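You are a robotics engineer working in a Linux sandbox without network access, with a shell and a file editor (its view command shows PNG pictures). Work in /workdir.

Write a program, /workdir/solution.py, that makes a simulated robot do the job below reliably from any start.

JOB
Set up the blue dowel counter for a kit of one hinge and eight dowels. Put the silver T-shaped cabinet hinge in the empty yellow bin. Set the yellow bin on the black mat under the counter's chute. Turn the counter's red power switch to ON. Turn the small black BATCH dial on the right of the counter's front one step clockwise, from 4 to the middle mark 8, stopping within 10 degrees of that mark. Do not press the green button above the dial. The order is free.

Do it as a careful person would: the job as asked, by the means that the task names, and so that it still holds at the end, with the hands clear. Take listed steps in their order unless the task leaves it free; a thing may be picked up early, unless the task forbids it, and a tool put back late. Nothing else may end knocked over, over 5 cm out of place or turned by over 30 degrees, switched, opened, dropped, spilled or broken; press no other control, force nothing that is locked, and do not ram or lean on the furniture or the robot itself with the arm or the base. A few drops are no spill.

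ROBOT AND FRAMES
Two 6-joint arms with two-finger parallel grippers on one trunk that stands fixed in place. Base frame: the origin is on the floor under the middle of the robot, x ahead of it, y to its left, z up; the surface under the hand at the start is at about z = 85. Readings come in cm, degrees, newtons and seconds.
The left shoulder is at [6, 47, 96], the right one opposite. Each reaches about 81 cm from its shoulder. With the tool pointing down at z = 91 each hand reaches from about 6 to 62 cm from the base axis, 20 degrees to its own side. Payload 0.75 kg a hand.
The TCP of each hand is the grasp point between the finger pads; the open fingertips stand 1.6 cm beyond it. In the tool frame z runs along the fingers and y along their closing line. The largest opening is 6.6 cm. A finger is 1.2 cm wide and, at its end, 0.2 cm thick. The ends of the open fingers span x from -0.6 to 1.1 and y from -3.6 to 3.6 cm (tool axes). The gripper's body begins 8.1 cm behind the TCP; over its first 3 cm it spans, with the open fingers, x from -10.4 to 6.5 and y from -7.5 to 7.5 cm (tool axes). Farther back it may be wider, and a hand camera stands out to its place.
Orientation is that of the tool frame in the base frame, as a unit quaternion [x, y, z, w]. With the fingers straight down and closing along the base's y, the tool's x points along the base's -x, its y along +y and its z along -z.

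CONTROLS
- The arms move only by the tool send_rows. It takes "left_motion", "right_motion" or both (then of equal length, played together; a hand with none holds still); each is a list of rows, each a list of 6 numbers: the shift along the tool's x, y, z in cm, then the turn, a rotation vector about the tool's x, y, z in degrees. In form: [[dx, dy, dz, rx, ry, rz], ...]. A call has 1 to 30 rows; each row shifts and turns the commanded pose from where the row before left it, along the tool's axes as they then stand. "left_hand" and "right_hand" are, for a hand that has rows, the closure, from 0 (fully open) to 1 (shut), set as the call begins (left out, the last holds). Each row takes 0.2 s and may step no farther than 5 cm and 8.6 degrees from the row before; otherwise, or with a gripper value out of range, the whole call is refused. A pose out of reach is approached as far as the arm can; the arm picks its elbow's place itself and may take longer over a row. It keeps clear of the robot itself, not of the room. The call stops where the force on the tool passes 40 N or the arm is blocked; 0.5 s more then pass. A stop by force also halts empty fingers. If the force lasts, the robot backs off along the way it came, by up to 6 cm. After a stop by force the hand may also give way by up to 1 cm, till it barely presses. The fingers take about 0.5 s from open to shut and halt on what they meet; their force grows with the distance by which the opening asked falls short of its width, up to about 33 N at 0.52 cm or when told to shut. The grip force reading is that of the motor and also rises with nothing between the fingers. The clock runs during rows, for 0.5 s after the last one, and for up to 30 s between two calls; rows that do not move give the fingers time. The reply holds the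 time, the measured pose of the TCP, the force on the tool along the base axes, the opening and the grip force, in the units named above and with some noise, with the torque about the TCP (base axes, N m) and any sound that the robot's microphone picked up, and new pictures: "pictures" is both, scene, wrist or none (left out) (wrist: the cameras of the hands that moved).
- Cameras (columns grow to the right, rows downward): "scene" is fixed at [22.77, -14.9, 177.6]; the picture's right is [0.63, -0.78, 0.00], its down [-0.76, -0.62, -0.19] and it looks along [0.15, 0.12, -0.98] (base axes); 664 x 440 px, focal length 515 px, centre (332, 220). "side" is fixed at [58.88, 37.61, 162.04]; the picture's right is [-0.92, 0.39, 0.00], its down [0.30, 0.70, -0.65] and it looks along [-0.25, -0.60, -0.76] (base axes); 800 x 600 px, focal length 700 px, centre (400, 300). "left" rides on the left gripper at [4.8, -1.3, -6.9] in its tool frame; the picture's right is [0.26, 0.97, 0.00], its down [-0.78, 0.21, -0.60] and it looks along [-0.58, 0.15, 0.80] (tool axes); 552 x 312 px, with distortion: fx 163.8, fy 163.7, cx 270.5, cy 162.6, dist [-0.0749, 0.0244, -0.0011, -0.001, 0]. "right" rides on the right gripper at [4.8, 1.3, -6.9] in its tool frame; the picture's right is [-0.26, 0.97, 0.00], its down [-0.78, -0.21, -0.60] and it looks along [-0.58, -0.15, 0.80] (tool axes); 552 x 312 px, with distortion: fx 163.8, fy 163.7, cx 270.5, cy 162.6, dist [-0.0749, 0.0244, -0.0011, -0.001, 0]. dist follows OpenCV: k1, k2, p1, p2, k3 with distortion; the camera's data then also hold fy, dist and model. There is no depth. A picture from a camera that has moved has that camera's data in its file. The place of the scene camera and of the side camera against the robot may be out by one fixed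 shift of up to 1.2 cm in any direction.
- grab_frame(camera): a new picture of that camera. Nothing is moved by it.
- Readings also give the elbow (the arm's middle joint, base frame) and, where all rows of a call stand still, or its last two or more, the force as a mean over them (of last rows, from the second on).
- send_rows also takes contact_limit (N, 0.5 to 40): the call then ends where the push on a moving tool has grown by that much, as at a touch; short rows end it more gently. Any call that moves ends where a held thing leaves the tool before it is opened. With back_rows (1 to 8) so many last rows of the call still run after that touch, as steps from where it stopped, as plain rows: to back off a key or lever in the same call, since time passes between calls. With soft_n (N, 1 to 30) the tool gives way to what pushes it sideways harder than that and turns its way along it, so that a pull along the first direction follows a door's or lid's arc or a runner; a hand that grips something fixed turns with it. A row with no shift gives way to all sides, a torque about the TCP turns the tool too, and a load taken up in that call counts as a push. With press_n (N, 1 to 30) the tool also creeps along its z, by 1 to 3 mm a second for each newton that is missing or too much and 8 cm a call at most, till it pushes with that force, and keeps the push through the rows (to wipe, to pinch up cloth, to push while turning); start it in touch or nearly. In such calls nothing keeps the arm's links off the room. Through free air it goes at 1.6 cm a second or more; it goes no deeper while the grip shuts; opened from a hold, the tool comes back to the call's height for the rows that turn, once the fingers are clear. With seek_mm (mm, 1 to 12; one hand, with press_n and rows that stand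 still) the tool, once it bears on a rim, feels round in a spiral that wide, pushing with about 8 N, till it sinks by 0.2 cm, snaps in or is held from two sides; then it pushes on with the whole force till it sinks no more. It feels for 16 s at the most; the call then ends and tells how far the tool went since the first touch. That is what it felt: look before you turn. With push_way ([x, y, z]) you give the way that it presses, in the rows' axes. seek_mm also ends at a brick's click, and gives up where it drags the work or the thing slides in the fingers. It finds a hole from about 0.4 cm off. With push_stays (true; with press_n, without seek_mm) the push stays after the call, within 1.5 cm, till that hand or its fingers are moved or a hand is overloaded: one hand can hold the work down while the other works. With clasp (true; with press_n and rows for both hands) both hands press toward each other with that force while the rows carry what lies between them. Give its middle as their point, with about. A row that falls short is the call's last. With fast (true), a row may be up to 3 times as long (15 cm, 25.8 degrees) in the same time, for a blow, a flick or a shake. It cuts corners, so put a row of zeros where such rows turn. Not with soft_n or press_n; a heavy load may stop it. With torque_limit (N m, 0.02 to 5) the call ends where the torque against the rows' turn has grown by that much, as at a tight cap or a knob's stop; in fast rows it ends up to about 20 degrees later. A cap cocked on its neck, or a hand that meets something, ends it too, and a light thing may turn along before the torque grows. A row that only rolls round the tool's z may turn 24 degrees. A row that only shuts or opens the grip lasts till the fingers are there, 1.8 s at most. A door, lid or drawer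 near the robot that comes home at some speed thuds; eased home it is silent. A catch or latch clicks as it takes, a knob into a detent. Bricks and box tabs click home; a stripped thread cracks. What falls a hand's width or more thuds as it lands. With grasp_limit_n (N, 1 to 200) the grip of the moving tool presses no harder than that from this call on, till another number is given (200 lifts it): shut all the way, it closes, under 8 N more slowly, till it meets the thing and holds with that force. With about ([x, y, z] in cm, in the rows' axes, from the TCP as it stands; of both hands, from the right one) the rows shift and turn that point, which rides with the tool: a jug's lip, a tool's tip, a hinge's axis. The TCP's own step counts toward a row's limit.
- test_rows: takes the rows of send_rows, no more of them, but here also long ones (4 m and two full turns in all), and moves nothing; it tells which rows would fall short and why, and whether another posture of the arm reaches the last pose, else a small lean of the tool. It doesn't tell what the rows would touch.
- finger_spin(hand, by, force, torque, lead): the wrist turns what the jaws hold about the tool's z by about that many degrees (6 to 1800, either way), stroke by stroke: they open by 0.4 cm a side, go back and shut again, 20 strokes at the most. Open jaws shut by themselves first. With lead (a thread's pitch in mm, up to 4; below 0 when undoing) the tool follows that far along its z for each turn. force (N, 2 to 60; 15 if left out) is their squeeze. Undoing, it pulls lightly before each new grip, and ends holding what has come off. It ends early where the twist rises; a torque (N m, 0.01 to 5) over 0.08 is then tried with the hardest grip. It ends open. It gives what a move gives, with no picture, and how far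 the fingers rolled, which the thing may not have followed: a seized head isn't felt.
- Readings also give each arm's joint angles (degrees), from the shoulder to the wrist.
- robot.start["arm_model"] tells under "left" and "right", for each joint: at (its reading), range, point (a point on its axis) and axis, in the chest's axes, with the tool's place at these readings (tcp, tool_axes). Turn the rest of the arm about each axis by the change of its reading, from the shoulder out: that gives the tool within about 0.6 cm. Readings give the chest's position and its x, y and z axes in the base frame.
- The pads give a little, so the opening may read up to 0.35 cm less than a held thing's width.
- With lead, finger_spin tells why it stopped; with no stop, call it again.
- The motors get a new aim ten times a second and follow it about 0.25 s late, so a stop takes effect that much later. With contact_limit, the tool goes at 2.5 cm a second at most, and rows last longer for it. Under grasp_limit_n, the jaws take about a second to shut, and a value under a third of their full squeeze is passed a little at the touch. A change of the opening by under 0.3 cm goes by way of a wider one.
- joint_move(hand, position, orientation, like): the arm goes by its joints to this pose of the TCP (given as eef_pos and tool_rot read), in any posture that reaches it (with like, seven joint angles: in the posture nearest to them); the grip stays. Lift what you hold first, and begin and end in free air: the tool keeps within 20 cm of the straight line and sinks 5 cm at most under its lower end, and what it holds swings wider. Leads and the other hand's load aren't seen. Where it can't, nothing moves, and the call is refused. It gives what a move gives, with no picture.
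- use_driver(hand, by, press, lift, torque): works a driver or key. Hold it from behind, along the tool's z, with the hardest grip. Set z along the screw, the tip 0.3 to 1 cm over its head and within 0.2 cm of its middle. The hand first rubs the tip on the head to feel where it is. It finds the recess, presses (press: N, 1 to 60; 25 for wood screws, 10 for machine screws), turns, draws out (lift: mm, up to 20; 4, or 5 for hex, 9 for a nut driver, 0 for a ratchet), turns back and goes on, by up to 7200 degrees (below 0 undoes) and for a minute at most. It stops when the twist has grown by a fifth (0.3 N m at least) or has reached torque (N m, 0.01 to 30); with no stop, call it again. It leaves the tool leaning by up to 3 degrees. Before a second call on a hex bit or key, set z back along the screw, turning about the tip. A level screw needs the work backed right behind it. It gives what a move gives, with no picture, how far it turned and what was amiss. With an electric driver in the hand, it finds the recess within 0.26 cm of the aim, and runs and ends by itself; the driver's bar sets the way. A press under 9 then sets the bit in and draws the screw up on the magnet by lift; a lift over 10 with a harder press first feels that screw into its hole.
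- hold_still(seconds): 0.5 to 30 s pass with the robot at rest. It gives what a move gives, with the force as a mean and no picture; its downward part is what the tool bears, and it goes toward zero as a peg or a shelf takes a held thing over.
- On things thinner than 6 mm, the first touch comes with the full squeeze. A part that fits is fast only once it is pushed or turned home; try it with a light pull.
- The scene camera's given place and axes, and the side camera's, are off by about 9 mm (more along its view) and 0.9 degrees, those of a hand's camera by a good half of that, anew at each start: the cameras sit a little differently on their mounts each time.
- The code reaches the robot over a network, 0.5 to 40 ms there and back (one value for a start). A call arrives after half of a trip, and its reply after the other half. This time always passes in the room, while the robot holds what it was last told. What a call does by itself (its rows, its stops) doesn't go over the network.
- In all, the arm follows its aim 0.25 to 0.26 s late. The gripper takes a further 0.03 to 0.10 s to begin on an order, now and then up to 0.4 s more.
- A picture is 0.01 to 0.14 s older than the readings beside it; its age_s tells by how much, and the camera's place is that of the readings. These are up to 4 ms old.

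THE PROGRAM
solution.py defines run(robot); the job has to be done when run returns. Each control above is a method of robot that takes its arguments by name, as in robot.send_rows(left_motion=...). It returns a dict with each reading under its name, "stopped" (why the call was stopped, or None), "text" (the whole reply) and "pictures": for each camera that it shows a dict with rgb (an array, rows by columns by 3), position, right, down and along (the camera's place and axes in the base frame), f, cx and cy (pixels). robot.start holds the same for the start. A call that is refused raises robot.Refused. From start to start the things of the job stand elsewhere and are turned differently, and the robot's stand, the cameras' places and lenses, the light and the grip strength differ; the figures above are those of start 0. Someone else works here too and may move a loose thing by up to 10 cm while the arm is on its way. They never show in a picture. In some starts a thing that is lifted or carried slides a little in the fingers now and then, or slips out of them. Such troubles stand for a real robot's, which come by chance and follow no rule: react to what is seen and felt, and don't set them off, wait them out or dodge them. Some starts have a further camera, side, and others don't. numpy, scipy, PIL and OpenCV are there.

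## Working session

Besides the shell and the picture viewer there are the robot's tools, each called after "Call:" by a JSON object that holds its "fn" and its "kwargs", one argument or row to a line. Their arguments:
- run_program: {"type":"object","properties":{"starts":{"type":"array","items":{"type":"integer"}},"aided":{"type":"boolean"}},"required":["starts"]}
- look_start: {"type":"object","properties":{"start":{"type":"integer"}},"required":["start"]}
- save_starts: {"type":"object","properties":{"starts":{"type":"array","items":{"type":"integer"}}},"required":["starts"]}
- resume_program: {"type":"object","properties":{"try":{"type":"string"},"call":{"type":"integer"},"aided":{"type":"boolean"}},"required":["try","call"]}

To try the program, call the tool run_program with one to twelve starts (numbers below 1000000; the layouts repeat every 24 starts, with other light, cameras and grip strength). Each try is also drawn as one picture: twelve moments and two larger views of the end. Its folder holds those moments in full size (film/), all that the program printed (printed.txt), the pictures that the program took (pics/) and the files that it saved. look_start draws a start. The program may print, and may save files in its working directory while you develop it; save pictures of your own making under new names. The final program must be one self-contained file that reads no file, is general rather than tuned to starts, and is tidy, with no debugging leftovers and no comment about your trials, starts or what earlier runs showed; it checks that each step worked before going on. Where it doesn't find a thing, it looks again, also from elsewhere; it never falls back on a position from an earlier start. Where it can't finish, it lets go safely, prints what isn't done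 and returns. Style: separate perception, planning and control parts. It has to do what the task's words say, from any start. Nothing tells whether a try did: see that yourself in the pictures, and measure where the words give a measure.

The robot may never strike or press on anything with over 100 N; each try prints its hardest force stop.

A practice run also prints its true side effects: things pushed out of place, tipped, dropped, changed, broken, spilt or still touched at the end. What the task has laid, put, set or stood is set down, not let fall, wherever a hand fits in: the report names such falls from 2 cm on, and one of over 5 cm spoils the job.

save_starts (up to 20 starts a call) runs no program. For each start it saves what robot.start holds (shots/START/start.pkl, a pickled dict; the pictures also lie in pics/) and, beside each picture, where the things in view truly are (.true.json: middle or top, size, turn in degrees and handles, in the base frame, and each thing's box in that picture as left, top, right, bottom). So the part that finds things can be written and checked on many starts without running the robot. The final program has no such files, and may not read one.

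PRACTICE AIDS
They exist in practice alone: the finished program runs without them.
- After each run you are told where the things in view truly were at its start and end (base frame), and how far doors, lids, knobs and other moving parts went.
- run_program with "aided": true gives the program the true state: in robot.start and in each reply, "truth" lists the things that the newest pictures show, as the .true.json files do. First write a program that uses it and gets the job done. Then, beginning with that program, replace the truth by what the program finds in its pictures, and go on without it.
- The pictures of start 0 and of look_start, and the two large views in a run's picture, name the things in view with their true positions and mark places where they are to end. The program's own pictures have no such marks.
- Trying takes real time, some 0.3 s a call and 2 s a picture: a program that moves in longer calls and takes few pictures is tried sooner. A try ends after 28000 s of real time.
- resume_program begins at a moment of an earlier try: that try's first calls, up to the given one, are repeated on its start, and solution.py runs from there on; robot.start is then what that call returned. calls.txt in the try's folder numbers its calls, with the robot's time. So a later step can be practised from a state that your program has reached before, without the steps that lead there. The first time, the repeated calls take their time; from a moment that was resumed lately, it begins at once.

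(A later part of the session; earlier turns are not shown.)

```bash
cd /workdir/dev; cat src/40_planning.py; cat common.py t1.py t4.py t5.py t6.py
```

```text
# ------------------------------------------------------------------ planning

DOWN = frame(turn=(0, 180, 0))
PARKED = np.array([-20.0, -30.0, 100.0, 0.0, 95.0, 0.0])
BIN_PLACE = frame((-11.2, 0, MAT.bounds[2, 1]))
GROUND = [Box((-200, 200), (-200, 200), (-50, 0)), MAT]
# The arms stay high over the machines to either side of the work place.
NEIGHBOURS = [Box((-24, 60), (56, 150), (0, 12)), Box((-24, 60), (-150, -44), (0, 18))]

Grasp = namedtuple("Grasp", "cost tool hold")
Transfer = namedtuple("Transfer", "cost arm grasp route")


class Room:
    """What the hand and its load have to keep clear of."""

    def __init__(self, loose=(), clutter=None):
        self.boxes = COUNTER + NEIGHBOURS + list(loose)
        self.clutter = clutter

    def clearance(self, points, extra=()):
        low, high = points.min(0), points.max(0)
        nearest = 8.0
        for box in self.boxes + list(extra):
            if box.distance((low + high) / 2) - norm(high - low) / 2 < nearest:
                nearest = min(nearest, box.distance(points).min())
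        if self.clutter is not None and low[2] < 8:
            cells = ((points[:, :2] - GRID[0, 0]) / CELL).T
            beside = ndimage.map_coordinates(self.clutter, cells, order=0, mode="constant", cval=99)
            nearest = min(nearest, np.hypot(beside, np.maximum(points[:, 2] - 4, 0)).min() + 0.4)
        return nearest


def crowding(clearance, least, ample):
    return np.inf if clearance < least else 6 * max(0, 1 - clearance / ample) ** 2


class Arm:
    """An arm as the planner knows it."""

    def __init__(self, side, chain, base):
        self.side, self.chain = side, chain
        self.calibration = Calibration(chain, base)
        self.skin = np.vstack([box.skin(1.5) for box in hand_boxes(side)])
        self.fingers = np.vstack([box.skin(1.5) for box in finger_boxes(0.02)])

    def finger_points(self, tool, gap):
        return apply(tool, self.fingers + np.sign(self.fingers) * [0, gap / 2, 0])

    def body_clearance(self, q, tool, room, extra=()):
        _, elbow, wrist = self.calibration.skeleton(q)
        forearm = np.linspace(wrist, elbow, 12)
        return min(room.clearance(apply(tool, self.skin), GROUND + list(extra)),
                   min(box.distance(forearm).min() for box in (BODY, HOPPER, CHUTE)) - 4.5)

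    def strain(self, q):
        slack = -1 if q is None else self.chain.slack(q)
        return np.inf if slack < 0 else (max(0, 22 - slack) / 10) ** 2

    def pose_cost(self, tool, gap, room, bend=1, extra=()):
        """How awkward or tight a tool pose is; infinite if it can't be had."""
        q = self.calibration.joints(tool, bend)
        cost = self.strain(q)
        if cost < np.inf:
            cost += crowding(self.body_clearance(q, tool, room, extra), 0.8, 3.5)
        if cost < np.inf:
            cost += crowding(room.clearance(self.finger_points(tool, gap), extra), 0.3, 1.3)
        return cost

    def track(self, tools, bend):
        """Joint angles along a row of tool poses, or None if the arm can't follow it."""
        path = []
        for tool in tools:
            q = self.calibration.joints(tool, bend)
            if q is None or self.chain.slack(q) < -3 or (path and np.abs(q - path[-1]).max() > 60):
                return None
            path.append(q)
        return path

    def sweep(self, start, end, step, swing):
        """Joint angles on the straight way after start, so close that the tool moves no more than this."""
        rough = [self.chain.tool(q) for q in np.linspace(start, end, 9)]
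        count = 8 * max(max(np.divide(separation(a, b), (step, swing))) for a, b in zip(rough, rough[1:]))
        count = max(count, np.abs(end - start).max() / (1.5 * swing))
        return list(np.linspace(start, end, int(count) + 2)[1:])


def backed_off(tool, distance):
    return tool @ frame((0, 0, -distance))


def through(poses, step, swing):
    return [pose for a, b in zip(poses, poses[1:]) for pose in between(a, b, step, swing)]


def plan_travel(arm, start, end, room):
    """Postures to pass on a roomy way between two postures, with an empty hand."""
    def drawn_back(q):
        tool = arm.calibration.tool(q)
        home = arm.calibration.skeleton(q)[0] - tool[:3, 3]
        back = arm.calibration.joints(shifted(tool, 5 * home / norm(home) + (-6, 0, 6)), q[4])
        return back if arm.strain(back) < np.inf and np.abs(back - q).max() < 60 else q

    def tucked(q):
        return np.r_[q[0], PARKED[1:3], q[3:]]

    def leg_cost(a, b):
        cost = 1.0
        for q in arm.sweep(a, b, 4, 12):
            tool = arm.calibration.tool(q)
            free = min(arm.body_clearance(q, tool, room), room.clearance(arm.finger_points(tool, FULL_GAP), GROUND))
            cost += 1 + max(0, 6 - free) ** 3
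        return cost

    stops = [start, drawn_back(start), tucked(start), tucked(end), drawn_back(end), end]
    ways = [(0.0, [])]
    for stop in stops[1:]:
        ways.append(min(((cost + leg_cost(last, stop), way + [stop]) for (cost, way), last in zip(ways, stops)),
                        key=lambda option: option[0]))
    return ways[-1][1]


def plan_viewpoints(arm, target, room):
    """Postures from which the hand camera sees a point: the best first, each well apart from the others."""
    options = []
    for azimuth, tilt, distance, roll in itertools.product(range(-80, 81, 20), (20, 35, 50), (22, 30), (0, -60, 60)):
        tool = backed_off(frame(target, (0, 0, azimuth)) @ frame(turn=(0, 180 - tilt, 0)), distance)
        tool = tool @ frame(turn=(0, 0, roll))
        q = arm.calibration.joints(tool, 1)
        if arm.strain(q) > 1 or cast(tool[:3, 3], tool[None, :3, 2], COUNTER)[0][0] < distance - 1:
            continue
        if min(arm.body_clearance(q, tool, room), room.clearance(arm.finger_points(tool, FULL_GAP))) > 6.5:
            options.append((arm.strain(q) + (azimuth / 50) ** 2 + distance / 8 + abs(tilt - 40) / 30 + abs(roll) / 200,
                            tool, q))
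    chosen = []
    for _, tool, q in sorted(options, key=lambda option: option[0]):
        if all(separation(tool, other)[1] > 50 for other, _ in chosen):
            chosen.append((tool, q))
    return [q for _, q in chosen]


def pinch(point, flip, pitch, roll=0):
    """Tool pose with the fingertips at a point and the jaws across x; pitch leans it along x, roll sideways."""
    return frame(point, (roll, 0, 0)) @ frame(turn=(0, pitch, 0)) @ frame(turn=(0, 0, flip)) @ DOWN @ frame(-TIPS)


class HingeCargo:
    """The hinge is held across its arm, near its centre of weight."""

    name = "hinge"
    shape = HINGE
    skin = np.vstack([box.skin(1.0) for box in HINGE])
    open_gap, release_gap, held_gaps = 4.4, 3.2, (0.9, 2.6)
    stand_off = 4.5

    @staticmethod
    def grasps(pose):
        for along, flip, pitch, roll in itertools.product((1.6, 0.2, -1.2), (0, 180), range(-60, 61, 10),
                                                          range(-24, 25, 8)):
            height = 0.3 + 0.4 * abs(np.sin(np.radians(pitch))) + 1.2 * abs(np.sin(np.radians(roll)))
            cost = (pitch / 45) ** 2 + (roll / 14) ** 2 + ((along - 1.8) / 1.5) ** 2
            yield Grasp(cost, pose @ pinch((along, 0, height), flip, pitch, roll),
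                        pinch((along, 0, height), flip, pitch))

    @staticmethod
    def goals(bin_pose):
        return [(0, bin_pose @ frame((x, 0, BIN_FLOOR), (0, 0, yaw)) @ frame(-HINGE_MIDDLE))
                for yaw in range(0, 360, 20) for x in (-0.3,)]

    @staticmethod
    def halts(pose, goal):
        """Open places to lay the hinge down for a new grip."""
        spots = [np.array([-17, y, 0]) for y in (-4, 0, 4, 15, 19, 23)]
        return [(norm(spot - goal[:3, 3]) / 8, frame(spot + (0, 0, level_under(spot)), (0, 0, yaw))
                 @ frame(-HINGE_MIDDLE)) for spot in spots for yaw in (-30, 0, 30, 150, 180, 210)
                if norm(spot - apply(pose, HINGE_MIDDLE)) > 3]

    @staticmethod
    def routes(start, goal):
        """Up, out from under the chute, over the bin's wall and down."""
        top = goal[2, 3] + 6.5
        for front in (np.inf, -17, -20):
            out, over = shifted(start, (0, 0, 0)), shifted(goal, (0, 0, 0))
            out[:3, 3] = min(start[0, 3], front), start[1, 3], (top if front == np.inf else start[2, 3] + 3.5)
            over[:3, 3] = goal[0, 3], goal[1, 3], top
            for share in (0.3, 0.6):
                midway = out @ frame(turn=share * turn_of(inverse(out) @ over))
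                midway[:3, 3] += share * (over - out)[:3, 3]
                midway[[0, 2], 3] = min(midway[0, 3], front), top
                yield [start, shifted(start, (0, 0, 1.5)), out, midway, over, goal]


class BinCargo:
    """The bin is held in the middle of a long wall."""

    name = "bin"
    shape = BIN_WALLS
    skin = np.vstack([box.skin(2.0) for box in BIN_WALLS])
    open_gap, release_gap, held_gaps = 3.4, 2.4, (-1, 0.7)
    stand_off = 7.0

    @staticmethod
    def grasps(pose):
        for wall, along, flip, pitch in itertools.product((-6.9, 6.9), (0, -1.5, 1.5), (0, 180), range(-56, 57, 8)):
            hold = pinch((along, wall, 2.0), flip, pitch)
            yield Grasp((pitch / 50) ** 2 + (along / 1.2) ** 2, pose @ hold, hold)

    @staticmethod
    def goals(_):
        return [(cost, BIN_PLACE @ frame(turn=(0, 0, yaw + half)))
                for cost, yaw in ((0, 0), (1.5, -8), (1.5, 8), (4, 90)) for half in (0, 180)]

    @staticmethod
    def halts(pose, goal):
        """Places beside the mat to set the bin down for a new grip."""
        return [(abs(y) / 6 + abs(yaw) / 30, frame((x, y, 0), (0, 0, yaw + half)))
                for x in (-12, -15) for y in np.sign(pose[1, 3] - goal[1, 3]) * np.array([19.5, 23, 27])
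                for yaw in (-25, 0, 25) for half in (0, 180)
                if norm(pose[:2, 3] - (x, y)) > 3 or abs(wrapped(yaw_of(pose) - yaw, 180)) > 20]

    @staticmethod
    def routes(start, goal):
        """Just over the bench and the mat, away from the counter while it turns."""
        top = MAT.bounds[2, 1] + 2.6
        up, over = (shifted(pose, (0, 0, top - pose[2, 3])) for pose in (start, goal))
        yield [start, up, over, goal]
        for front, share in itertools.product((-13.5, -16, -19), (0, 0.4)):
            out = shifted(up, (front - up[0, 3], share * (over[1, 3] - up[1, 3]), 0))
            yield [start, up, out, shifted(over, (min(0, front - over[0, 3]), 0, 0)), over, goal]


def route_cost(arm, cargo, hold, route, room):
    poses = through(route, 2.0, 8)
    path = arm.track([pose @ hold for pose in [route[0]] + poses], 1)
    if path is None:
        return np.inf
    least = min(0.5, room.clearance(apply(route[0], cargo.skin)) - 0.2)
    costs = []
    for pose in poses:
        costs.append(crowding(room.clearance(apply(pose, cargo.skin)), least, 1.8)
                     + arm.pose_cost(pose @ hold, cargo.held_gaps[1], room))
        if costs[-1] == np.inf:
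            return np.inf
    return 0.5 * max(costs) + np.mean(costs) + 0.03 * len(poses)


def plan_carry(arm, cargo, grasp, goals, room, limit=np.inf):
    """The best goal and way there for a thing held by this grasp, as (cost, route); no route if over the limit."""
    start = grasp.tool @ inverse(grasp.hold)
    ends = []
    for cost, goal in goals:
        cost += separation(start, goal)[1] / 120 + arm.pose_cost(goal @ grasp.hold, cargo.release_gap, room)
        if cost < limit and room.clearance(apply(goal, cargo.skin)) > 0.5:
            cost += 0.3 * arm.pose_cost(backed_off(goal @ grasp.hold, cargo.stand_off), cargo.release_gap, room)
            ends.append((cost, goal))
    best = None
    for cost, goal in sorted(ends, key=lambda end: end[0])[:3]:
        for route in cargo.routes(start, goal):
            if cost + 0.5 < limit:
                total = cost + route_cost(arm, cargo, grasp.hold, route, room)
                if total < limit:
                    limit, best = total, route
    return limit, best


def plan_transfer(arms, cargo, pose, goals, room, beside=()):
    """The best arm, grasp and route that take a thing to one of the goals, or None."""
    near = place(cargo.shape, pose) + list(beside)
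    picks = []
    for arm, grasp in itertools.product(arms, cargo.grasps(pose)):
        cost = grasp.cost + arm.pose_cost(grasp.tool, cargo.open_gap, room, extra=near)
        if cost < np.inf:
            cost += 0.5 * arm.pose_cost(backed_off(grasp.tool, cargo.stand_off), cargo.open_gap, room)
        if cost < np.inf:
            picks.append((cost, arm, grasp))
    best, tried = Transfer(np.inf, None, None, None), 0
    for cost, arm, grasp in sorted(picks, key=lambda pick: pick[0]):
        tried += best.arm is not None
        if cost + 1 > best.cost or tried > 60:
            break
        rest, route = plan_carry(arm, cargo, grasp, goals, room, best.cost - cost)
        if route:
            best = Transfer(cost + rest, arm, grasp, route)
    return best if best.arm else None


def knob_grip(knob, lean, angle, distance=0):
    """Tool pose that takes a knob's blade at this angle, or that far before it. The lean keeps it off the chute."""
    middle = (1.0 - KNOB_DEPTH, knob.y, KNOB_HEIGHT)
    return backed_off(frame(middle, lean) @ frame(turn=(angle, 0, 0)) @ frame(turn=(0, 90, 0)), 1.1 + distance)


def plan_turn(arms, knob, room):
    """The arm, wrist bend and lean with which a knob can be turned through its marks, or None."""
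    options = []
    angles = np.linspace(knob.rest, knob.wanted + 5, 7)
    for arm, bend, down, inward in itertools.product(arms, (-1, 1), (0, 6, 12), (0, 4, 8)):
        lean = (0, down, -inward * np.sign(knob.y))
        tools = [knob_grip(knob, lean, angle) for angle in angles]
        way = [knob_grip(knob, lean, angles[0], 10)] + tools + [knob_grip(knob, lean, angles[-1], 10)]
        if arm.track(way, bend):
            cost = max(arm.pose_cost(tool, 3, room, bend) for tool in way) + (norm(np.array(lean)) / 9) ** 2
            options.append((cost, arm, bend, lean))
    best = min(options, key=lambda option: option[0], default=(np.inf,))
    return best[1:] if best[0] < np.inf else None


import pickle, json, glob, os, numpy as np
def load(i):
    s=pickle.load(open(f'/workdir/shots/{i}/start.pkl','rb'))
    T={}
    br=[]
    for f in sorted(glob.glob(f'/workdir/shots/{i}/pics/*.true.json')):
        for t in json.load(open(f))['things']:
            if t['name']=='angle bracket':
                if t['centre'] not in [b['centre'] for b in br]: br.append(t)
            else: T[t['name']]=t
    T['brackets']=br
    return s,T
import cv2
def proj(p,X):
    X=np.atleast_2d(np.array(X,float))-np.array(p['position'])
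    x=X@np.array(p['right']);y=X@np.array(p['down']);z=X@np.array(p['along'])
    x=x/z;y=y/z
    if p.get('dist') is not None:
        k1,k2,p1,p2,k3=p['dist'];r2=x*x+y*y
        g=1+k1*r2+k2*r2*r2+k3*r2**3
        x,y=x*g+2*p1*x*y+p2*(r2+2*x*x),y*g+p1*(r2+2*y*y)+2*p2*x*y
    return np.stack([p['cx']+p['f']*x,p['cy']+p.get('fy',p['f'])*y],1)
def crop(p,X,r,S=400):
    u,v=proj(p,X)[0]
    d=np.linalg.norm(np.array(X)-p['position'])
    h=r*p['f']/d
    M=np.array([[2*h/S,0,u-h],[0,2*h/S,v-h]])
    return cv2.warpAffine(p['rgb'],M,(S,S),flags=cv2.INTER_CUBIC|cv2.WARP_INVERSE_MAP)
def mont(ims,n,fn):
    ims=list(ims)
    while len(ims)%n: ims.append(np.zeros_like(ims[0]))
    M=np.vstack([np.hstack(ims[r:r+n]) for r in range(0,len(ims),n)])
    cv2.imwrite(fn,M[:,:,::-1])
def rect(p,O,U,V,nu,nv,res):
    """pixel (i,j) -> O + j*res*U + i*res*V"""
    j,i=np.meshgrid(np.arange(nu),np.arange(nv))
    X=np.array(O)+j[...,None]*res*np.array(U)+i[...,None]*res*np.array(V)
    uv=proj(p,X.reshape(-1,3)).reshape(nv,nu,2).astype(np.float32)
    return cv2.remap(p['rgb'],uv[...,0],uv[...,1],cv2.INTER_CUBIC)
from common import *
for f in sorted(glob.glob('src/*.py')): exec(open(f).read())
def draw(v,boxes,im,col,sc=1,off=(0,0)):
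    for b in boxes:
        p,_=b.edges(0.15); px=(v.project(p)+.5-off)*sc
        for u in px[(abs(px)<3000).all(1)].astype(int):
            if 0<=u[0]<im.shape[1] and 0<=u[1]<im.shape[0]: im[u[1],u[0]]=col
if __name__=='__main__':
  L=pickle.load(open('../runs/003_start1/log.pkl','rb'))
  C=frame([55.8,-5,85]); off={'left':[.43,.25,-.53],'right':[.06,-.3,-.19]}
  ims=[];ims2=[]
  for i,e in enumerate(L):
    if e['tag']!='pic': continue
    h=e['h']; v=View(e['reply']['pictures'][h]); g=inverse(C)@v.given
    if h in off:
        s=e['last']; t=inverse(C)@frame(s[h+'_eef_pos'],Rotation.from_quat(s[h+'_tool_rot']).as_rotvec(degrees=True)); gap=s[h+'_finger_gap']
        m=frame(off[h])@inverse(t)@g; g=t@m
        f=register(v,g,[1,1,1,4,4,4],blind(place(finger_boxes(gap),t),0.2),8)
        tt=v.pose@inverse(m); hh=h
        print(i,h,round(f.support,2),f.count,f.spread.round(2),'dpos',(tt[:3,3]-t[:3,3]).round(2),'drot world',turn_of(tt@inverse(t)).round(1),'tool',(inverse(t)@tt)[:3,3].round(2),turn_of(inverse(t)@tt).round(1))
        if i in(7,15,27,37):
            im=v.rgb.astype(np.uint8); p,a=outline(v,LANDMARKS,BACKDROP,0.3)
            for u in v.project(p).round().astype(int): im[u[1],u[0]]=(255,0,0)
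            draw(v,place(finger_boxes(gap),tt),im,(0,255,0)); ims.append(cv2.resize(im,(750,424)))
    elif i in (12,13,22,23,42,43):
        f=register(v,g,[1,1,1.5,.7,.7,.7],[],2)
        c=v.project(apply(tt,[-2,0,-8])).astype(int)-125+(0 if h=='side' else 42); n=250 if h=='side' else 166
        im=cv2.warpAffine((255*(v.rgb/255)**.6).astype(np.uint8),np.array([[500/n,0,-c[0]*500/n],[0,500/n,-c[1]*500/n]]),(500,500),flags=cv2.INTER_CUBIC)
        draw(v,place(hand_boxes(hh),tt),im,(255,0,0),500/n,c); draw(v,place(finger_boxes(gap),tt),im,(0,255,0),500/n,c); ims2.append(im)
  mont(ims,2,'m0.jpg'); mont(ims2,3,'m1.png')
from t1 import *
import sys,time
def tool(s,h): return frame(s[h+'_eef_pos'],Rotation.from_quat(s[h+'_tool_rot']).as_rotvec(degrees=True))
def limb(a,b,r):
    z=(b-a)/norm(b-a); ax=np.cross([0,0,1],z); ang=np.degrees(np.arctan2(norm(ax),z[2]))
    return Box((-r,r),(-r,r),(-r,norm(b-a)+r),pose=frame(a,ax/norm(ax)*ang))
def parts(s):
    o=[]
    for h in('left','right'):
        ch=Chain(s['arm_model'][h],s['chest position']); P,_,t=ch.links(np.array(s[h+'_joint angles'])[ch.MOVING])
        o+=blind(place(hand_boxes(h)+finger_boxes(6.6),t),1)+[limb(P[1],P[2],5),limb(P[2],P[3],5)]
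    return o
if __name__=='__main__':
  for i in range(int(sys.argv[1]),40,2):
    s,T=load(i); m=T['dowel counter mat']['top']; C=frame([m[0]+11,m[1],85]); t0=time.time()
    V=[];out=f'{i}'
    for c in('scene','side'):
        v=View(s['pictures'][c]); B=find_counter(v,parts(s))
        if B is None: out+=f' {c} NONE'; continue
        V.append(v); out+=f' {c[:2]} {(B@C)[:2,3].round(1)} {yaw_of(B):.1f}'
    for vs in (V[:1],V):
        b=find_bin(vs); tb=T['counting bin']; th=T['cup hinge']
        out+=' | bin '+('NONE' if b is None else f"{((C@b)[:2,3]-tb['centre'][:2]).round(1)} {wrapped(yaw_of(b)-tb['yaw']+90):.0f}")
        h,sc=find_hinge(vs,b,np.array([-11,0,0]))
        out+=f" h {((C@h)[:2,3]-th['centre'][:2]).round(1)} {wrapped(yaw_of(h)-th['yaw']+180):.0f} {sc:.2f}"
    print(out,f'{time.time()-t0:.0f}s',flush=True)
from t4 import *
def zoom(v,X,r,S,sets):
    c=v.project(np.array(X,float)); h=r*v.focal[0]/norm(np.array(X)-v.eye); sc=S/2/h; off=c+.5-h
    im=cv2.warpAffine((255*(v.rgb/255)**.8).astype(np.uint8),np.array([[1/sc,0,off[0]-.5+.5/sc],[0,1/sc,off[1]-.5+.5/sc]]),(S,S),flags=cv2.INTER_CUBIC|cv2.WARP_INVERSE_MAP)
    for b,col in sets:
        for x in b:
            p,_=x.edges(r/40); px=(v.project(p)+.5-off)*sc
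            for u in px[((px>=0)&(px<S)).all(1)].astype(int): im[u[1],u[0]]=col
    return im
if __name__=='__main__':
  ims=[]
  for i in (9,10,6,5):
    s,T=load(i); m=T['dowel counter mat']['top']; C=frame([m[0]+11,m[1],85])
    v=View(s['pictures']['side']); B=find_counter(v,parts(s)); b=find_bin([v]); tb=T['counting bin']
    b=b@frame(turn=(0,0,90*round(wrapped(tb['yaw']-90-yaw_of(b))/90)))
    ims.append(zoom(v,b[:3,3]+[0,0,2.5],11,400,[(place(BIN,b),(0,0,255))]))
  L=pickle.load(open('../runs/003_start1/log.pkl','rb')); C=frame([55.8,-5,85])
  for i,y,a in ((15,11.5,-45),(21,11.5,-45),(35,-11.5,-60),(41,-11.5,-60)):
    e=L[i];h=e['h']; v=View(e['reply']['pictures'][h]); v.pose=inverse(C)@v.given; v.screens=place(finger_boxes(6.6),inverse(C)@tool(e['last'],h))
    f=register(v,(2,2,2,5,5,5),10); K=frame((0,y,14),(a,0,0))
    ims.append(zoom(v,[-1,y,14],3.2,400,[(place([BLADE,POINTER],K)+PANELS,(0,255,0))]))
  for i,y,a in ((1,11.5,-45),(1,-11.5,-60),(11,11.5,-45)):
    s,T=load(i); v=View(s['pictures']['side']); B=find_counter(v,parts(s)); K=frame((0,y,14),(a,0,0))
    ims.append(zoom(v,[-1,y,14],4,400,[(place([BLADE,POINTER],K)+PANELS,(0,255,0))]))
  ims.append(zoom(v,[-8,0,8],15,400,[(LANDMARKS,(0,255,0))]))
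  mont(ims,4,'m1.png')
from t4 import *
def setup(i):
    s,T=load(i); m=T['dowel counter mat']['top']; C=frame([m[0]+11,m[1],85]); B=inverse(C)
    arms=[Arm(h,Chain(s['arm_model'][h],s['chest position']),B) for h in('left','right')]
    tb=T['counting bin']; th=T['cup hinge']
    b=B@frame(tb['centre'][:2]+[85],(0,0,tb['yaw']-90)); h=B@frame(th['centre'][:2]+[85.8],(0,0,th['yaw']+180))
    return arms,b,h
def desc(p,cargo,room):
    if p is None: return 'NONE'
    t=p.grasp.tool; q=p.arm.calibration.joints(t,1); e=p.route[-1]@p.grasp.hold; qe=p.arm.calibration.joints(e,1)
    cl=min(p.arm.body_clearance(p.arm.calibration.joints(x@p.grasp.hold,1),x@p.grasp.hold,room) for x in through(p.route,1,4))
    return f"{p.arm.side[0]} c{p.cost:.1f} g{p.grasp.cost:.1f} tilt{np.degrees(np.arccos(-t[2,2])):.0f} roll{np.degrees(np.arcsin(t[2,1])):.0f} clr {p.arm.body_clearance(q,t,room):.1f}/{cl:.1f}/{p.arm.body_clearance(qe,e,room):.1f} sl {p.arm.chain.slack(q):.0f}/{p.arm.chain.slack(qe):.0f} rot{separation(t,e)[1]:.0f} yaw{wrapped(yaw_of(p.route[-1]),180):.0f}"
if __name__=='__main__':
  for i in range(int(sys.argv[1]),24,2):
    arms,b,h=setup(i); t0=time.time()
    r1=Room(place(BIN_WALLS,b)); p1=plan_transfer(arms,HingeCargo,h,HingeCargo.goals(b),r1); t1=time.time()
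    r2=Room(); p2=plan_transfer(arms,BinCargo,b,BinCargo.goals(b),r2); t2=time.time()
    k=[plan_turn(arms,k,Room([BIN_BULK.placed(BIN_PLACE)])) for k in(SWITCH,DIAL)]
    print(i,'H',desc(p1,HingeCargo,r1),f'{t1-t0:.0f}s | B',desc(p2,BinCargo,r2),f'{t2-t1:.0f}s',[x and (x[0].side[0],x[1],int(x[2][1]),int(x[2][2])) for x in k],flush=True)
```

View /workdir/start0/pics/000_side.png

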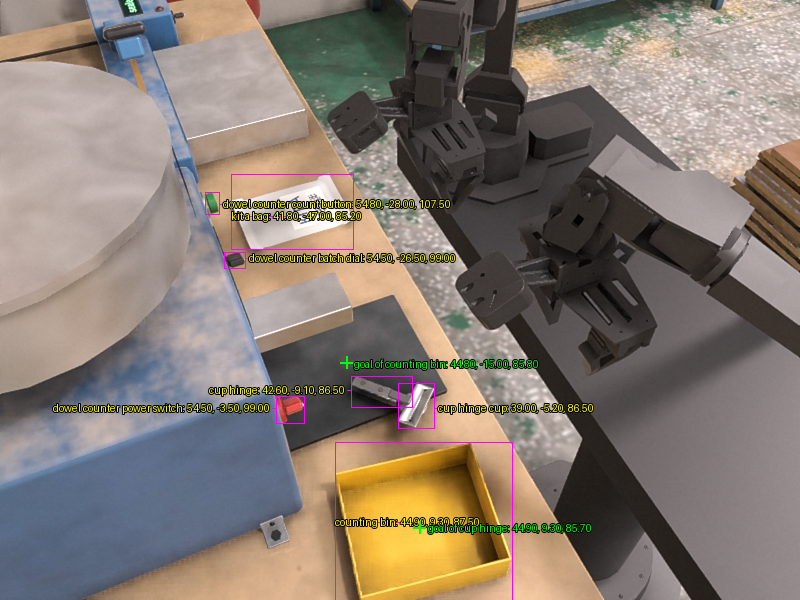

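```bash
cd /workdir/dev; cat o0.txt o1.txt | sort -n; cat kin0.py | head -70; cat ../solution.py | tail -60
```

```text
0 H l c8.1 g1.9 tilt31 roll-8 clr 2.0/1.8/2.8 sl 10/36 rot39 yaw-10 1s | B r c3.4 g0.6 tilt40 roll-0 clr 2.9/3.1/3.3 sl 13/27 rot10 yaw0 1s [None, None]
1 H NONE 1s | B l c3.2 g2.0 tilt32 roll0 clr 5.2/3.3/3.4 sl 15/28 rot12 yaw0 1s [None, None]
2 H r c7.2 g3.2 tilt31 roll-24 clr 2.0/2.0/4.2 sl 43/21 rot90 yaw27 1s | B r c8.1 g1.8 tilt24 roll0 clr 4.6/1.2/1.2 sl 25/43 rot127 yaw0 1s [None, None]
3 H NONE 0s | B l c7.7 g1.8 tilt24 roll0 clr 3.1/1.2/1.2 sl 30/26 rot89 yaw0 1s [None, None]
4 H l c2.4 g0.8 tilt31 roll8 clr 3.9/2.8/2.8 sl 15/30 rot8 yaw6 1s | B l c1.8 g0.6 tilt40 roll0 clr 2.9/3.1/3.3 sl 22/31 rot6 yaw0 1s [None, None]
5 H l c4.6 g3.0 tilt24 roll-24 clr 2.8/2.8/4.3 sl 35/26 rot32 yaw81 3s | B l c7.3 g2.2 tilt40 roll0 clr 4.2/1.9/1.9 sl 36/29 rot59 yaw0 2s [None, None]
6 H r c6.6 g2.3 tilt41 roll8 clr 1.7/2.3/2.6 sl 26/18 rot63 yaw60 3s | B r c6.8 g2.2 tilt40 roll0 clr 4.2/1.9/1.9 sl 20/28 rot60 yaw0 1s [None, None]
7 H l c4.3 g1.9 tilt31 roll8 clr 3.9/3.0/3.0 sl 14/35 rot68 yaw34 5s | B r c2.4 g0.6 tilt40 roll0 clr 2.9/3.1/3.3 sl 19/27 rot34 yaw0 1s [None, None]
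8 H l c3.4 g1.8 tilt34 roll-16 clr 3.5/3.0/3.0 sl 34/35 rot91 yaw-79 2s | B l c7.2 g2.2 tilt40 roll0 clr 4.2/1.9/1.9 sl 25/32 rot79 yaw0 2s [None, None]
9 H l c5.2 g1.9 tilt31 roll8 clr 2.2/1.6/2.8 sl 18/36 rot19 yaw-1 1s | B l c2.0 g0.6 tilt40 roll-0 clr 2.9/3.1/3.3 sl 28/28 rot1 yaw0 0s [None, None]
10 H l c9.7 g1.9 tilt31 roll-8 clr 1.3/0.8/2.8 sl 14/34 rot50 yaw10 2s | B l c7.4 g1.8 tilt24 roll0 clr 5.3/1.2/1.2 sl 40/28 rot70 yaw0 1s [None, None]
11 H l c2.9 g1.4 tilt19 roll16 clr 3.1/3.1/4.9 sl 40/26 rot52 yaw0 2s | B l c5.6 g0.4 tilt32 roll0 clr 5.2/1.3/1.3 sl 17/19 rot20 yaw0 1s [None, None]
12 H l c2.3 g0.4 tilt13 roll8 clr 2.7/2.6/4.8 sl 29/37 rot16 yaw6 4s | B l c4.9 g0.4 tilt32 roll-0 clr 5.2/1.8/1.9 sl 21/27 rot86 yaw0 1s [None, None]
13 H NONE 1s | B l c2.4 g0.6 tilt40 roll-0 clr 2.9/3.1/3.3 sl 32/28 rot14 yaw0 1s [None, None]
14 H l c5.7 g1.6 tilt30 roll0 clr 2.7/2.3/2.6 sl 13/32 rot32 yaw-15 1s | B r c6.9 g2.2 tilt40 roll0 clr 4.2/1.9/1.9 sl 23/39 rot65 yaw0 1s [None, None]
15 H l c3.5 g0.2 tilt20 roll0 clr 4.3/3.3/3.6 sl 21/38 rot61 yaw26 3s | B l c7.2 g1.8 tilt24 roll0 clr 6.9/1.2/1.2 sl 32/26 rot34 yaw0 1s [None, None]
16 H l c4.7 g1.8 tilt34 roll16 clr 2.4/1.9/3.0 sl 18/36 rot24 yaw38 1s | B l c2.4 g0.6 tilt40 roll-0 clr 2.9/3.1/3.3 sl 46/31 rot38 yaw0 1s [None, None]
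17 H l c4.4 g1.9 tilt31 roll8 clr 2.3/2.3/2.8 sl 32/47 rot30 yaw88 2s | B l c3.0 g0.6 tilt40 roll0 clr 2.9/3.1/3.3 sl 25/37 rot88 yaw0 1s [None, None]
18 H NONE 1s | B l c7.9 g2.2 tilt40 roll0 clr 2.9/2.4/2.6 sl 40/19 rot22 yaw-90 1s [None, None]
19 H r c11.2 g1.5 tilt25 roll16 clr 1.0/1.4/1.7 sl 38/29 rot21 yaw20 2s | B r c3.6 g0.6 tilt40 roll-0 clr 2.3/2.2/3.3 sl 19/16 rot20 yaw0 1s [None, None]
20 H r c13.8 g2.1 tilt43 roll16 clr 1.8/1.6/1.6 sl 21/8 rot17 yaw22 1s | B r c2.5 g0.6 tilt40 roll0 clr 2.9/3.1/3.3 sl 15/30 rot2 yaw0 1s [None, None]
21 H l c4.4 g1.9 tilt31 roll-8 clr 2.7/2.6/2.8 sl 21/31 rot53 yaw11 2s | B l c6.3 g1.8 tilt24 roll0 clr 7.2/2.0/2.0 sl 21/26 rot111 yaw0 1s [None, None]
22 H l c9.9 g4.5 tilt38 roll24 clr 2.0/2.0/2.7 sl 15/20 rot36 yaw-37 1s | B l c7.0 g1.8 tilt24 roll0 clr 6.9/1.2/1.2 sl 26/26 rot17 yaw0 1s [None, None]
23 H NONE 1s | B l c8.2 g1.8 tilt24 roll0 clr 3.3/1.2/1.2 sl 35/28 rot65 yaw0 2s [None, None]
import numpy as np, pickle
from scipy.spatial.transform import Rotation as Rot
def Rz(a): return Rot.from_euler('z',a,degrees=True).as_matrix()
def Ry(a): return Rot.from_euler('y',a,degrees=True).as_matrix()
def Rx(a): return Rot.from_euler('x',a,degrees=True).as_matrix()
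L1,L2,L3,OFF=30.59,30.0,20.0,11.25
def fk(side,q):
    s=-1 if side=='left' else 1
    sh=np.array([6,-47*s,96.])
    A=Rz(s*q[0]); e=sh+A@Ry(q[1]+OFF)@[0,0,L1]; B=A@Ry(q[1]+q[3]); w=e+B@[0,0,L2]
    R=B@Rz(s*q[4])@Ry(q[5])@Rz(s*q[6])
    return w+R@[0,0,L3],R
def ik(side,p,R,flip):
    s=-1 if side=='left' else 1
    sh=np.array([6,-47*s,96.]); w=np.array(p)-R[:,2]*L3-sh
    az=np.degrees(np.arctan2(w[1],w[0])); r=np.hypot(w[0],w[1]); d=np.linalg.norm(w)
    th=np.degrees(np.arctan2(r,w[2])); a=np.degrees(np.arccos((L1*L1+d*d-L2*L2)/(2*L1*d))); b=np.degrees(np.arccos((L2*L2+d*d-L1*L1)/(2*L2*d)))
    q2=th-a-OFF; q4=th+b-q2
    M=(Rz(az)@Ry(th+b)).T@R
    f=-1 if flip else 1
    q6=f*np.degrees(np.arccos(M[2,2])); q5=np.degrees(np.arctan2(f*M[1,2],f*M[0,2])); q7=np.degrees(np.arctan2(f*M[2,1],-f*M[2,0]))
    return np.array([s*az,q2,0,q4,s*q5,q6,s*q7])
class X:
    def __init__(s,robot):
        s.r=robot; s.last=robot.start; s.log=[]; s.cmd={h:s.pose(h) for h in('left','right')}
    def pose(s,h): return np.array(s.last[h+'_eef_pos']),Rot.from_quat(s.last[h+'_tool_rot']).as_matrix()
    def rep(s,tag,h,r):
        s.last=r; p,R=s.pose(h); cp,cR=s.cmd[h]
        print(len(s.log),tag,h,'t',r['t'],'cmd',cp.round(2),'err',(p-cp).round(2),Rot.from_matrix(R@cR.T).as_rotvec(degrees=True).round(1),'F',r[h+'_force'],'M',r[h+'_moment'],'gap',r[h+'_finger_gap'],r[h+'_grip_force'],'q',r[h+'_joint angles'],r['stopped'],{k:v for k,v in r.items() if not k.startswith(('left','right','chest')) and k not in('t','text','pictures','stopped','truth')})
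        s.log.append(dict(tag=tag,h=h,cmd=s.cmd[h],reply=r))
    def jm(s,h,p,R,flip=False):
        q=ik(h,p,R,flip); print('  want q',q.round(1))
        r=s.r.joint_move(hand=h,position=[float(v) for v in p],orientation=Rot.from_matrix(R).as_quat().tolist(),like=q.tolist())
        s.cmd[h]=(np.array(p,float),R); s.rep('jm',h,r); return r
    def mv(s,h,p,R,step=2.0,ang=6,tag='mv',**kw):
        p0,R0=s.cmd[h]; p=np.array(p,float); rv=Rot.from_matrix(R0.T@R).as_rotvec(degrees=True)
        n=max(1,int(np.ceil(max(np.linalg.norm(p-p0)/step,np.linalg.norm(rv)/ang))))
        rows=[]; 
        for i in range(n):
            Ri=R0@Rot.from_rotvec(rv*i/n,degrees=True).as_matrix()
            rows.append([*(Ri.T@(p-p0)/n).tolist(),*(rv/n).tolist()])
        if 'grip' in kw: kw[h+'_hand']=kw.pop('grip')
        r=s.r.send_rows(**{h+'_motion':rows},**kw); s.cmd[h]=(p,R); s.rep(tag,h,r); return r
    def pic(s,c):
        r=s.r.grab_frame(camera=c); print(len(s.log),'pic',c,list(r.keys())[:40] if len(s.log)<4 else ''); s.log.append(dict(tag='pic',h=c,reply=r,last={k:v for k,v in s.last.items() if k!='pictures'})); return r
    def save(s): pickle.dump(s.log,open('log.pkl','wb'))
    q6=f*np.degrees(np.arccos(M[2,2])); q5=np.degrees(np.arctan2(f*M[1,2],f*M[0,2])); q7=np.degrees(np.arctan2(f*M[2,1],-f*M[2,0]))
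    return np.array([s*az,q2,0,q4,s*q5,q6,s*q7])
class X:
    def __init__(s,robot):
        s.r=robot; s.last=robot.start; s.log=[]; s.cmd={h:s.pose(h) for h in('left','right')}
    def pose(s,h): return np.array(s.last[h+'_eef_pos']),Rot.from_quat(s.last[h+'_tool_rot']).as_matrix()
    def rep(s,tag,h,r):
        s.last=r; p,R=s.pose(h); cp,cR=s.cmd[h]
        if r['stopped']: print(len(s.log),tag,h,r['stopped'])
        s.log.append(dict(tag=tag,h=h,cmd=s.cmd[h],reply=r))
    def jm(s,h,p,R,flip=False):
        q=ik(h,p,R,flip)
        r=s.r.joint_move(hand=h,position=[float(v) for v in p],orientation=Rot.from_matrix(R).as_quat().tolist(),like=q.tolist())
        s.cmd[h]=(np.array(p,float),R); s.rep('jm',h,r); return r
    def mv(s,h,p,R,step=2.0,ang=6,tag='mv',**kw):
        p0,R0=s.cmd[h]; p=np.array(p,float); rv=Rot.from_matrix(R0.T@R).as_rotvec(degrees=True)
        n=max(1,int(np.ceil(max(np.linalg.norm(p-p0)/step,np.linalg.norm(rv)/ang))))
        rows=[]; 
        for i in range(n):
            Ri=R0@Rot.from_rotvec(rv*i/n,degrees=True).as_matrix()
            rows.append([*(Ri.T@(p-p0)/n).tolist(),*(rv/n).tolist()])
        if 'grip' in kw: kw[h+'_hand']=kw.pop('grip')
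        r=s.r.send_rows(**{h+'_motion':rows},**kw); s.cmd[h]=(p,R); s.rep(tag,h,r); return r
    def pic(s,c):
        r=s.r.grab_frame(camera=c); s.log.append(dict(tag='pic',h=c,reply=r,last={k:v for k,v in s.last.items() if k!='pictures'})); return r
    def save(s): pickle.dump(s.log,open('log.pkl','wb'))
def run(robot):
    x=X(robot)
    try:
        T={t['name']:t for t in robot.start['truth']}
        m=T['dowel counter mat']['top']; C=np.array([m[0]+11,m[1],85])
        D=Ry(180)
        x.jm('left',[24,50,115],D); x.jm('right',[24,-50,115],D)
        x.pic('scene'); x.pic('side')
        for h,s,a0 in (('left',1,-45),('right',-1,-60)):
            w=np.array([24,50*s,135.])
            for a in (140,100):
                R=Ry(a); x.mv(h,w+20*R[:,2],R,step=3,pictures='wrist')
            x.mv(h,w+20*D[:,2],D,step=3)
            lean=Rz(-55*s)@Ry(-30)@Rz(55*s)
            x.jm(h,C+[-26,6*s,22],lean@D)
            x.mv(h,C+[-24,4*s,14],lean@D,pictures='wrist')
            for yaw,p in ((60,[-21,3,10]),(0,[-20,5,7]),(-60,[-21,6,10]),(-120,[-20,3,9]),(-180,[-19,5,10])):
                x.mv(h,C+np.array(p)*[1,s,1],lean@Rz(yaw*s)@D,pictures='wrist')
            for az,tl,yaw,p in ((0,35,-170,[-19,8,9]),(0,30,-60,[-21,9,10]),(0,5,0,[-28,14,12]),(90,30,-20,[-25,8,11]),(30,50,0,[-20,6,9])):
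                x.mv(h,C+np.array(p)*[1,s,1],Rz(-az*s)@Ry(-tl)@Rz(az*s)@Rz(yaw*s)@D,pictures='wrist')
            p,R=x.cmd[h]
            for d in ([0,0,.5],[0,0,1],[0,0,2],[0,0,4],[0,0,3.5],[0,0,3],[0,0,2],[0,0,0]): x.mv(h,p+d,R)
            x.mv(h,C+[-26,6*s,22],lean@D,step=3)
            x.jm(h,[24,50*s,115],D)
            F=Ry(90); k=C+[0,11.5*s,14]
            x.jm(h,[36,32*s,128],Ry(70),True)
            x.jm(h,k+[-20,0,6],F,True)
            x.mv(h,k+[-17,0,1],F,pictures='wrist')
            x.mv(h,k+[-12,0,1],Rx(a0)@F,pictures='wrist')
            x.mv(h,k+[-12,0,2],Rx(45)@F,pictures='wrist')
            x.mv(h,k+[-20,0,6],F)
            x.jm(h,[36,32*s,128],Ry(70),True)
            x.jm(h,[24,50*s,115],D)
    finally: x.save()
```

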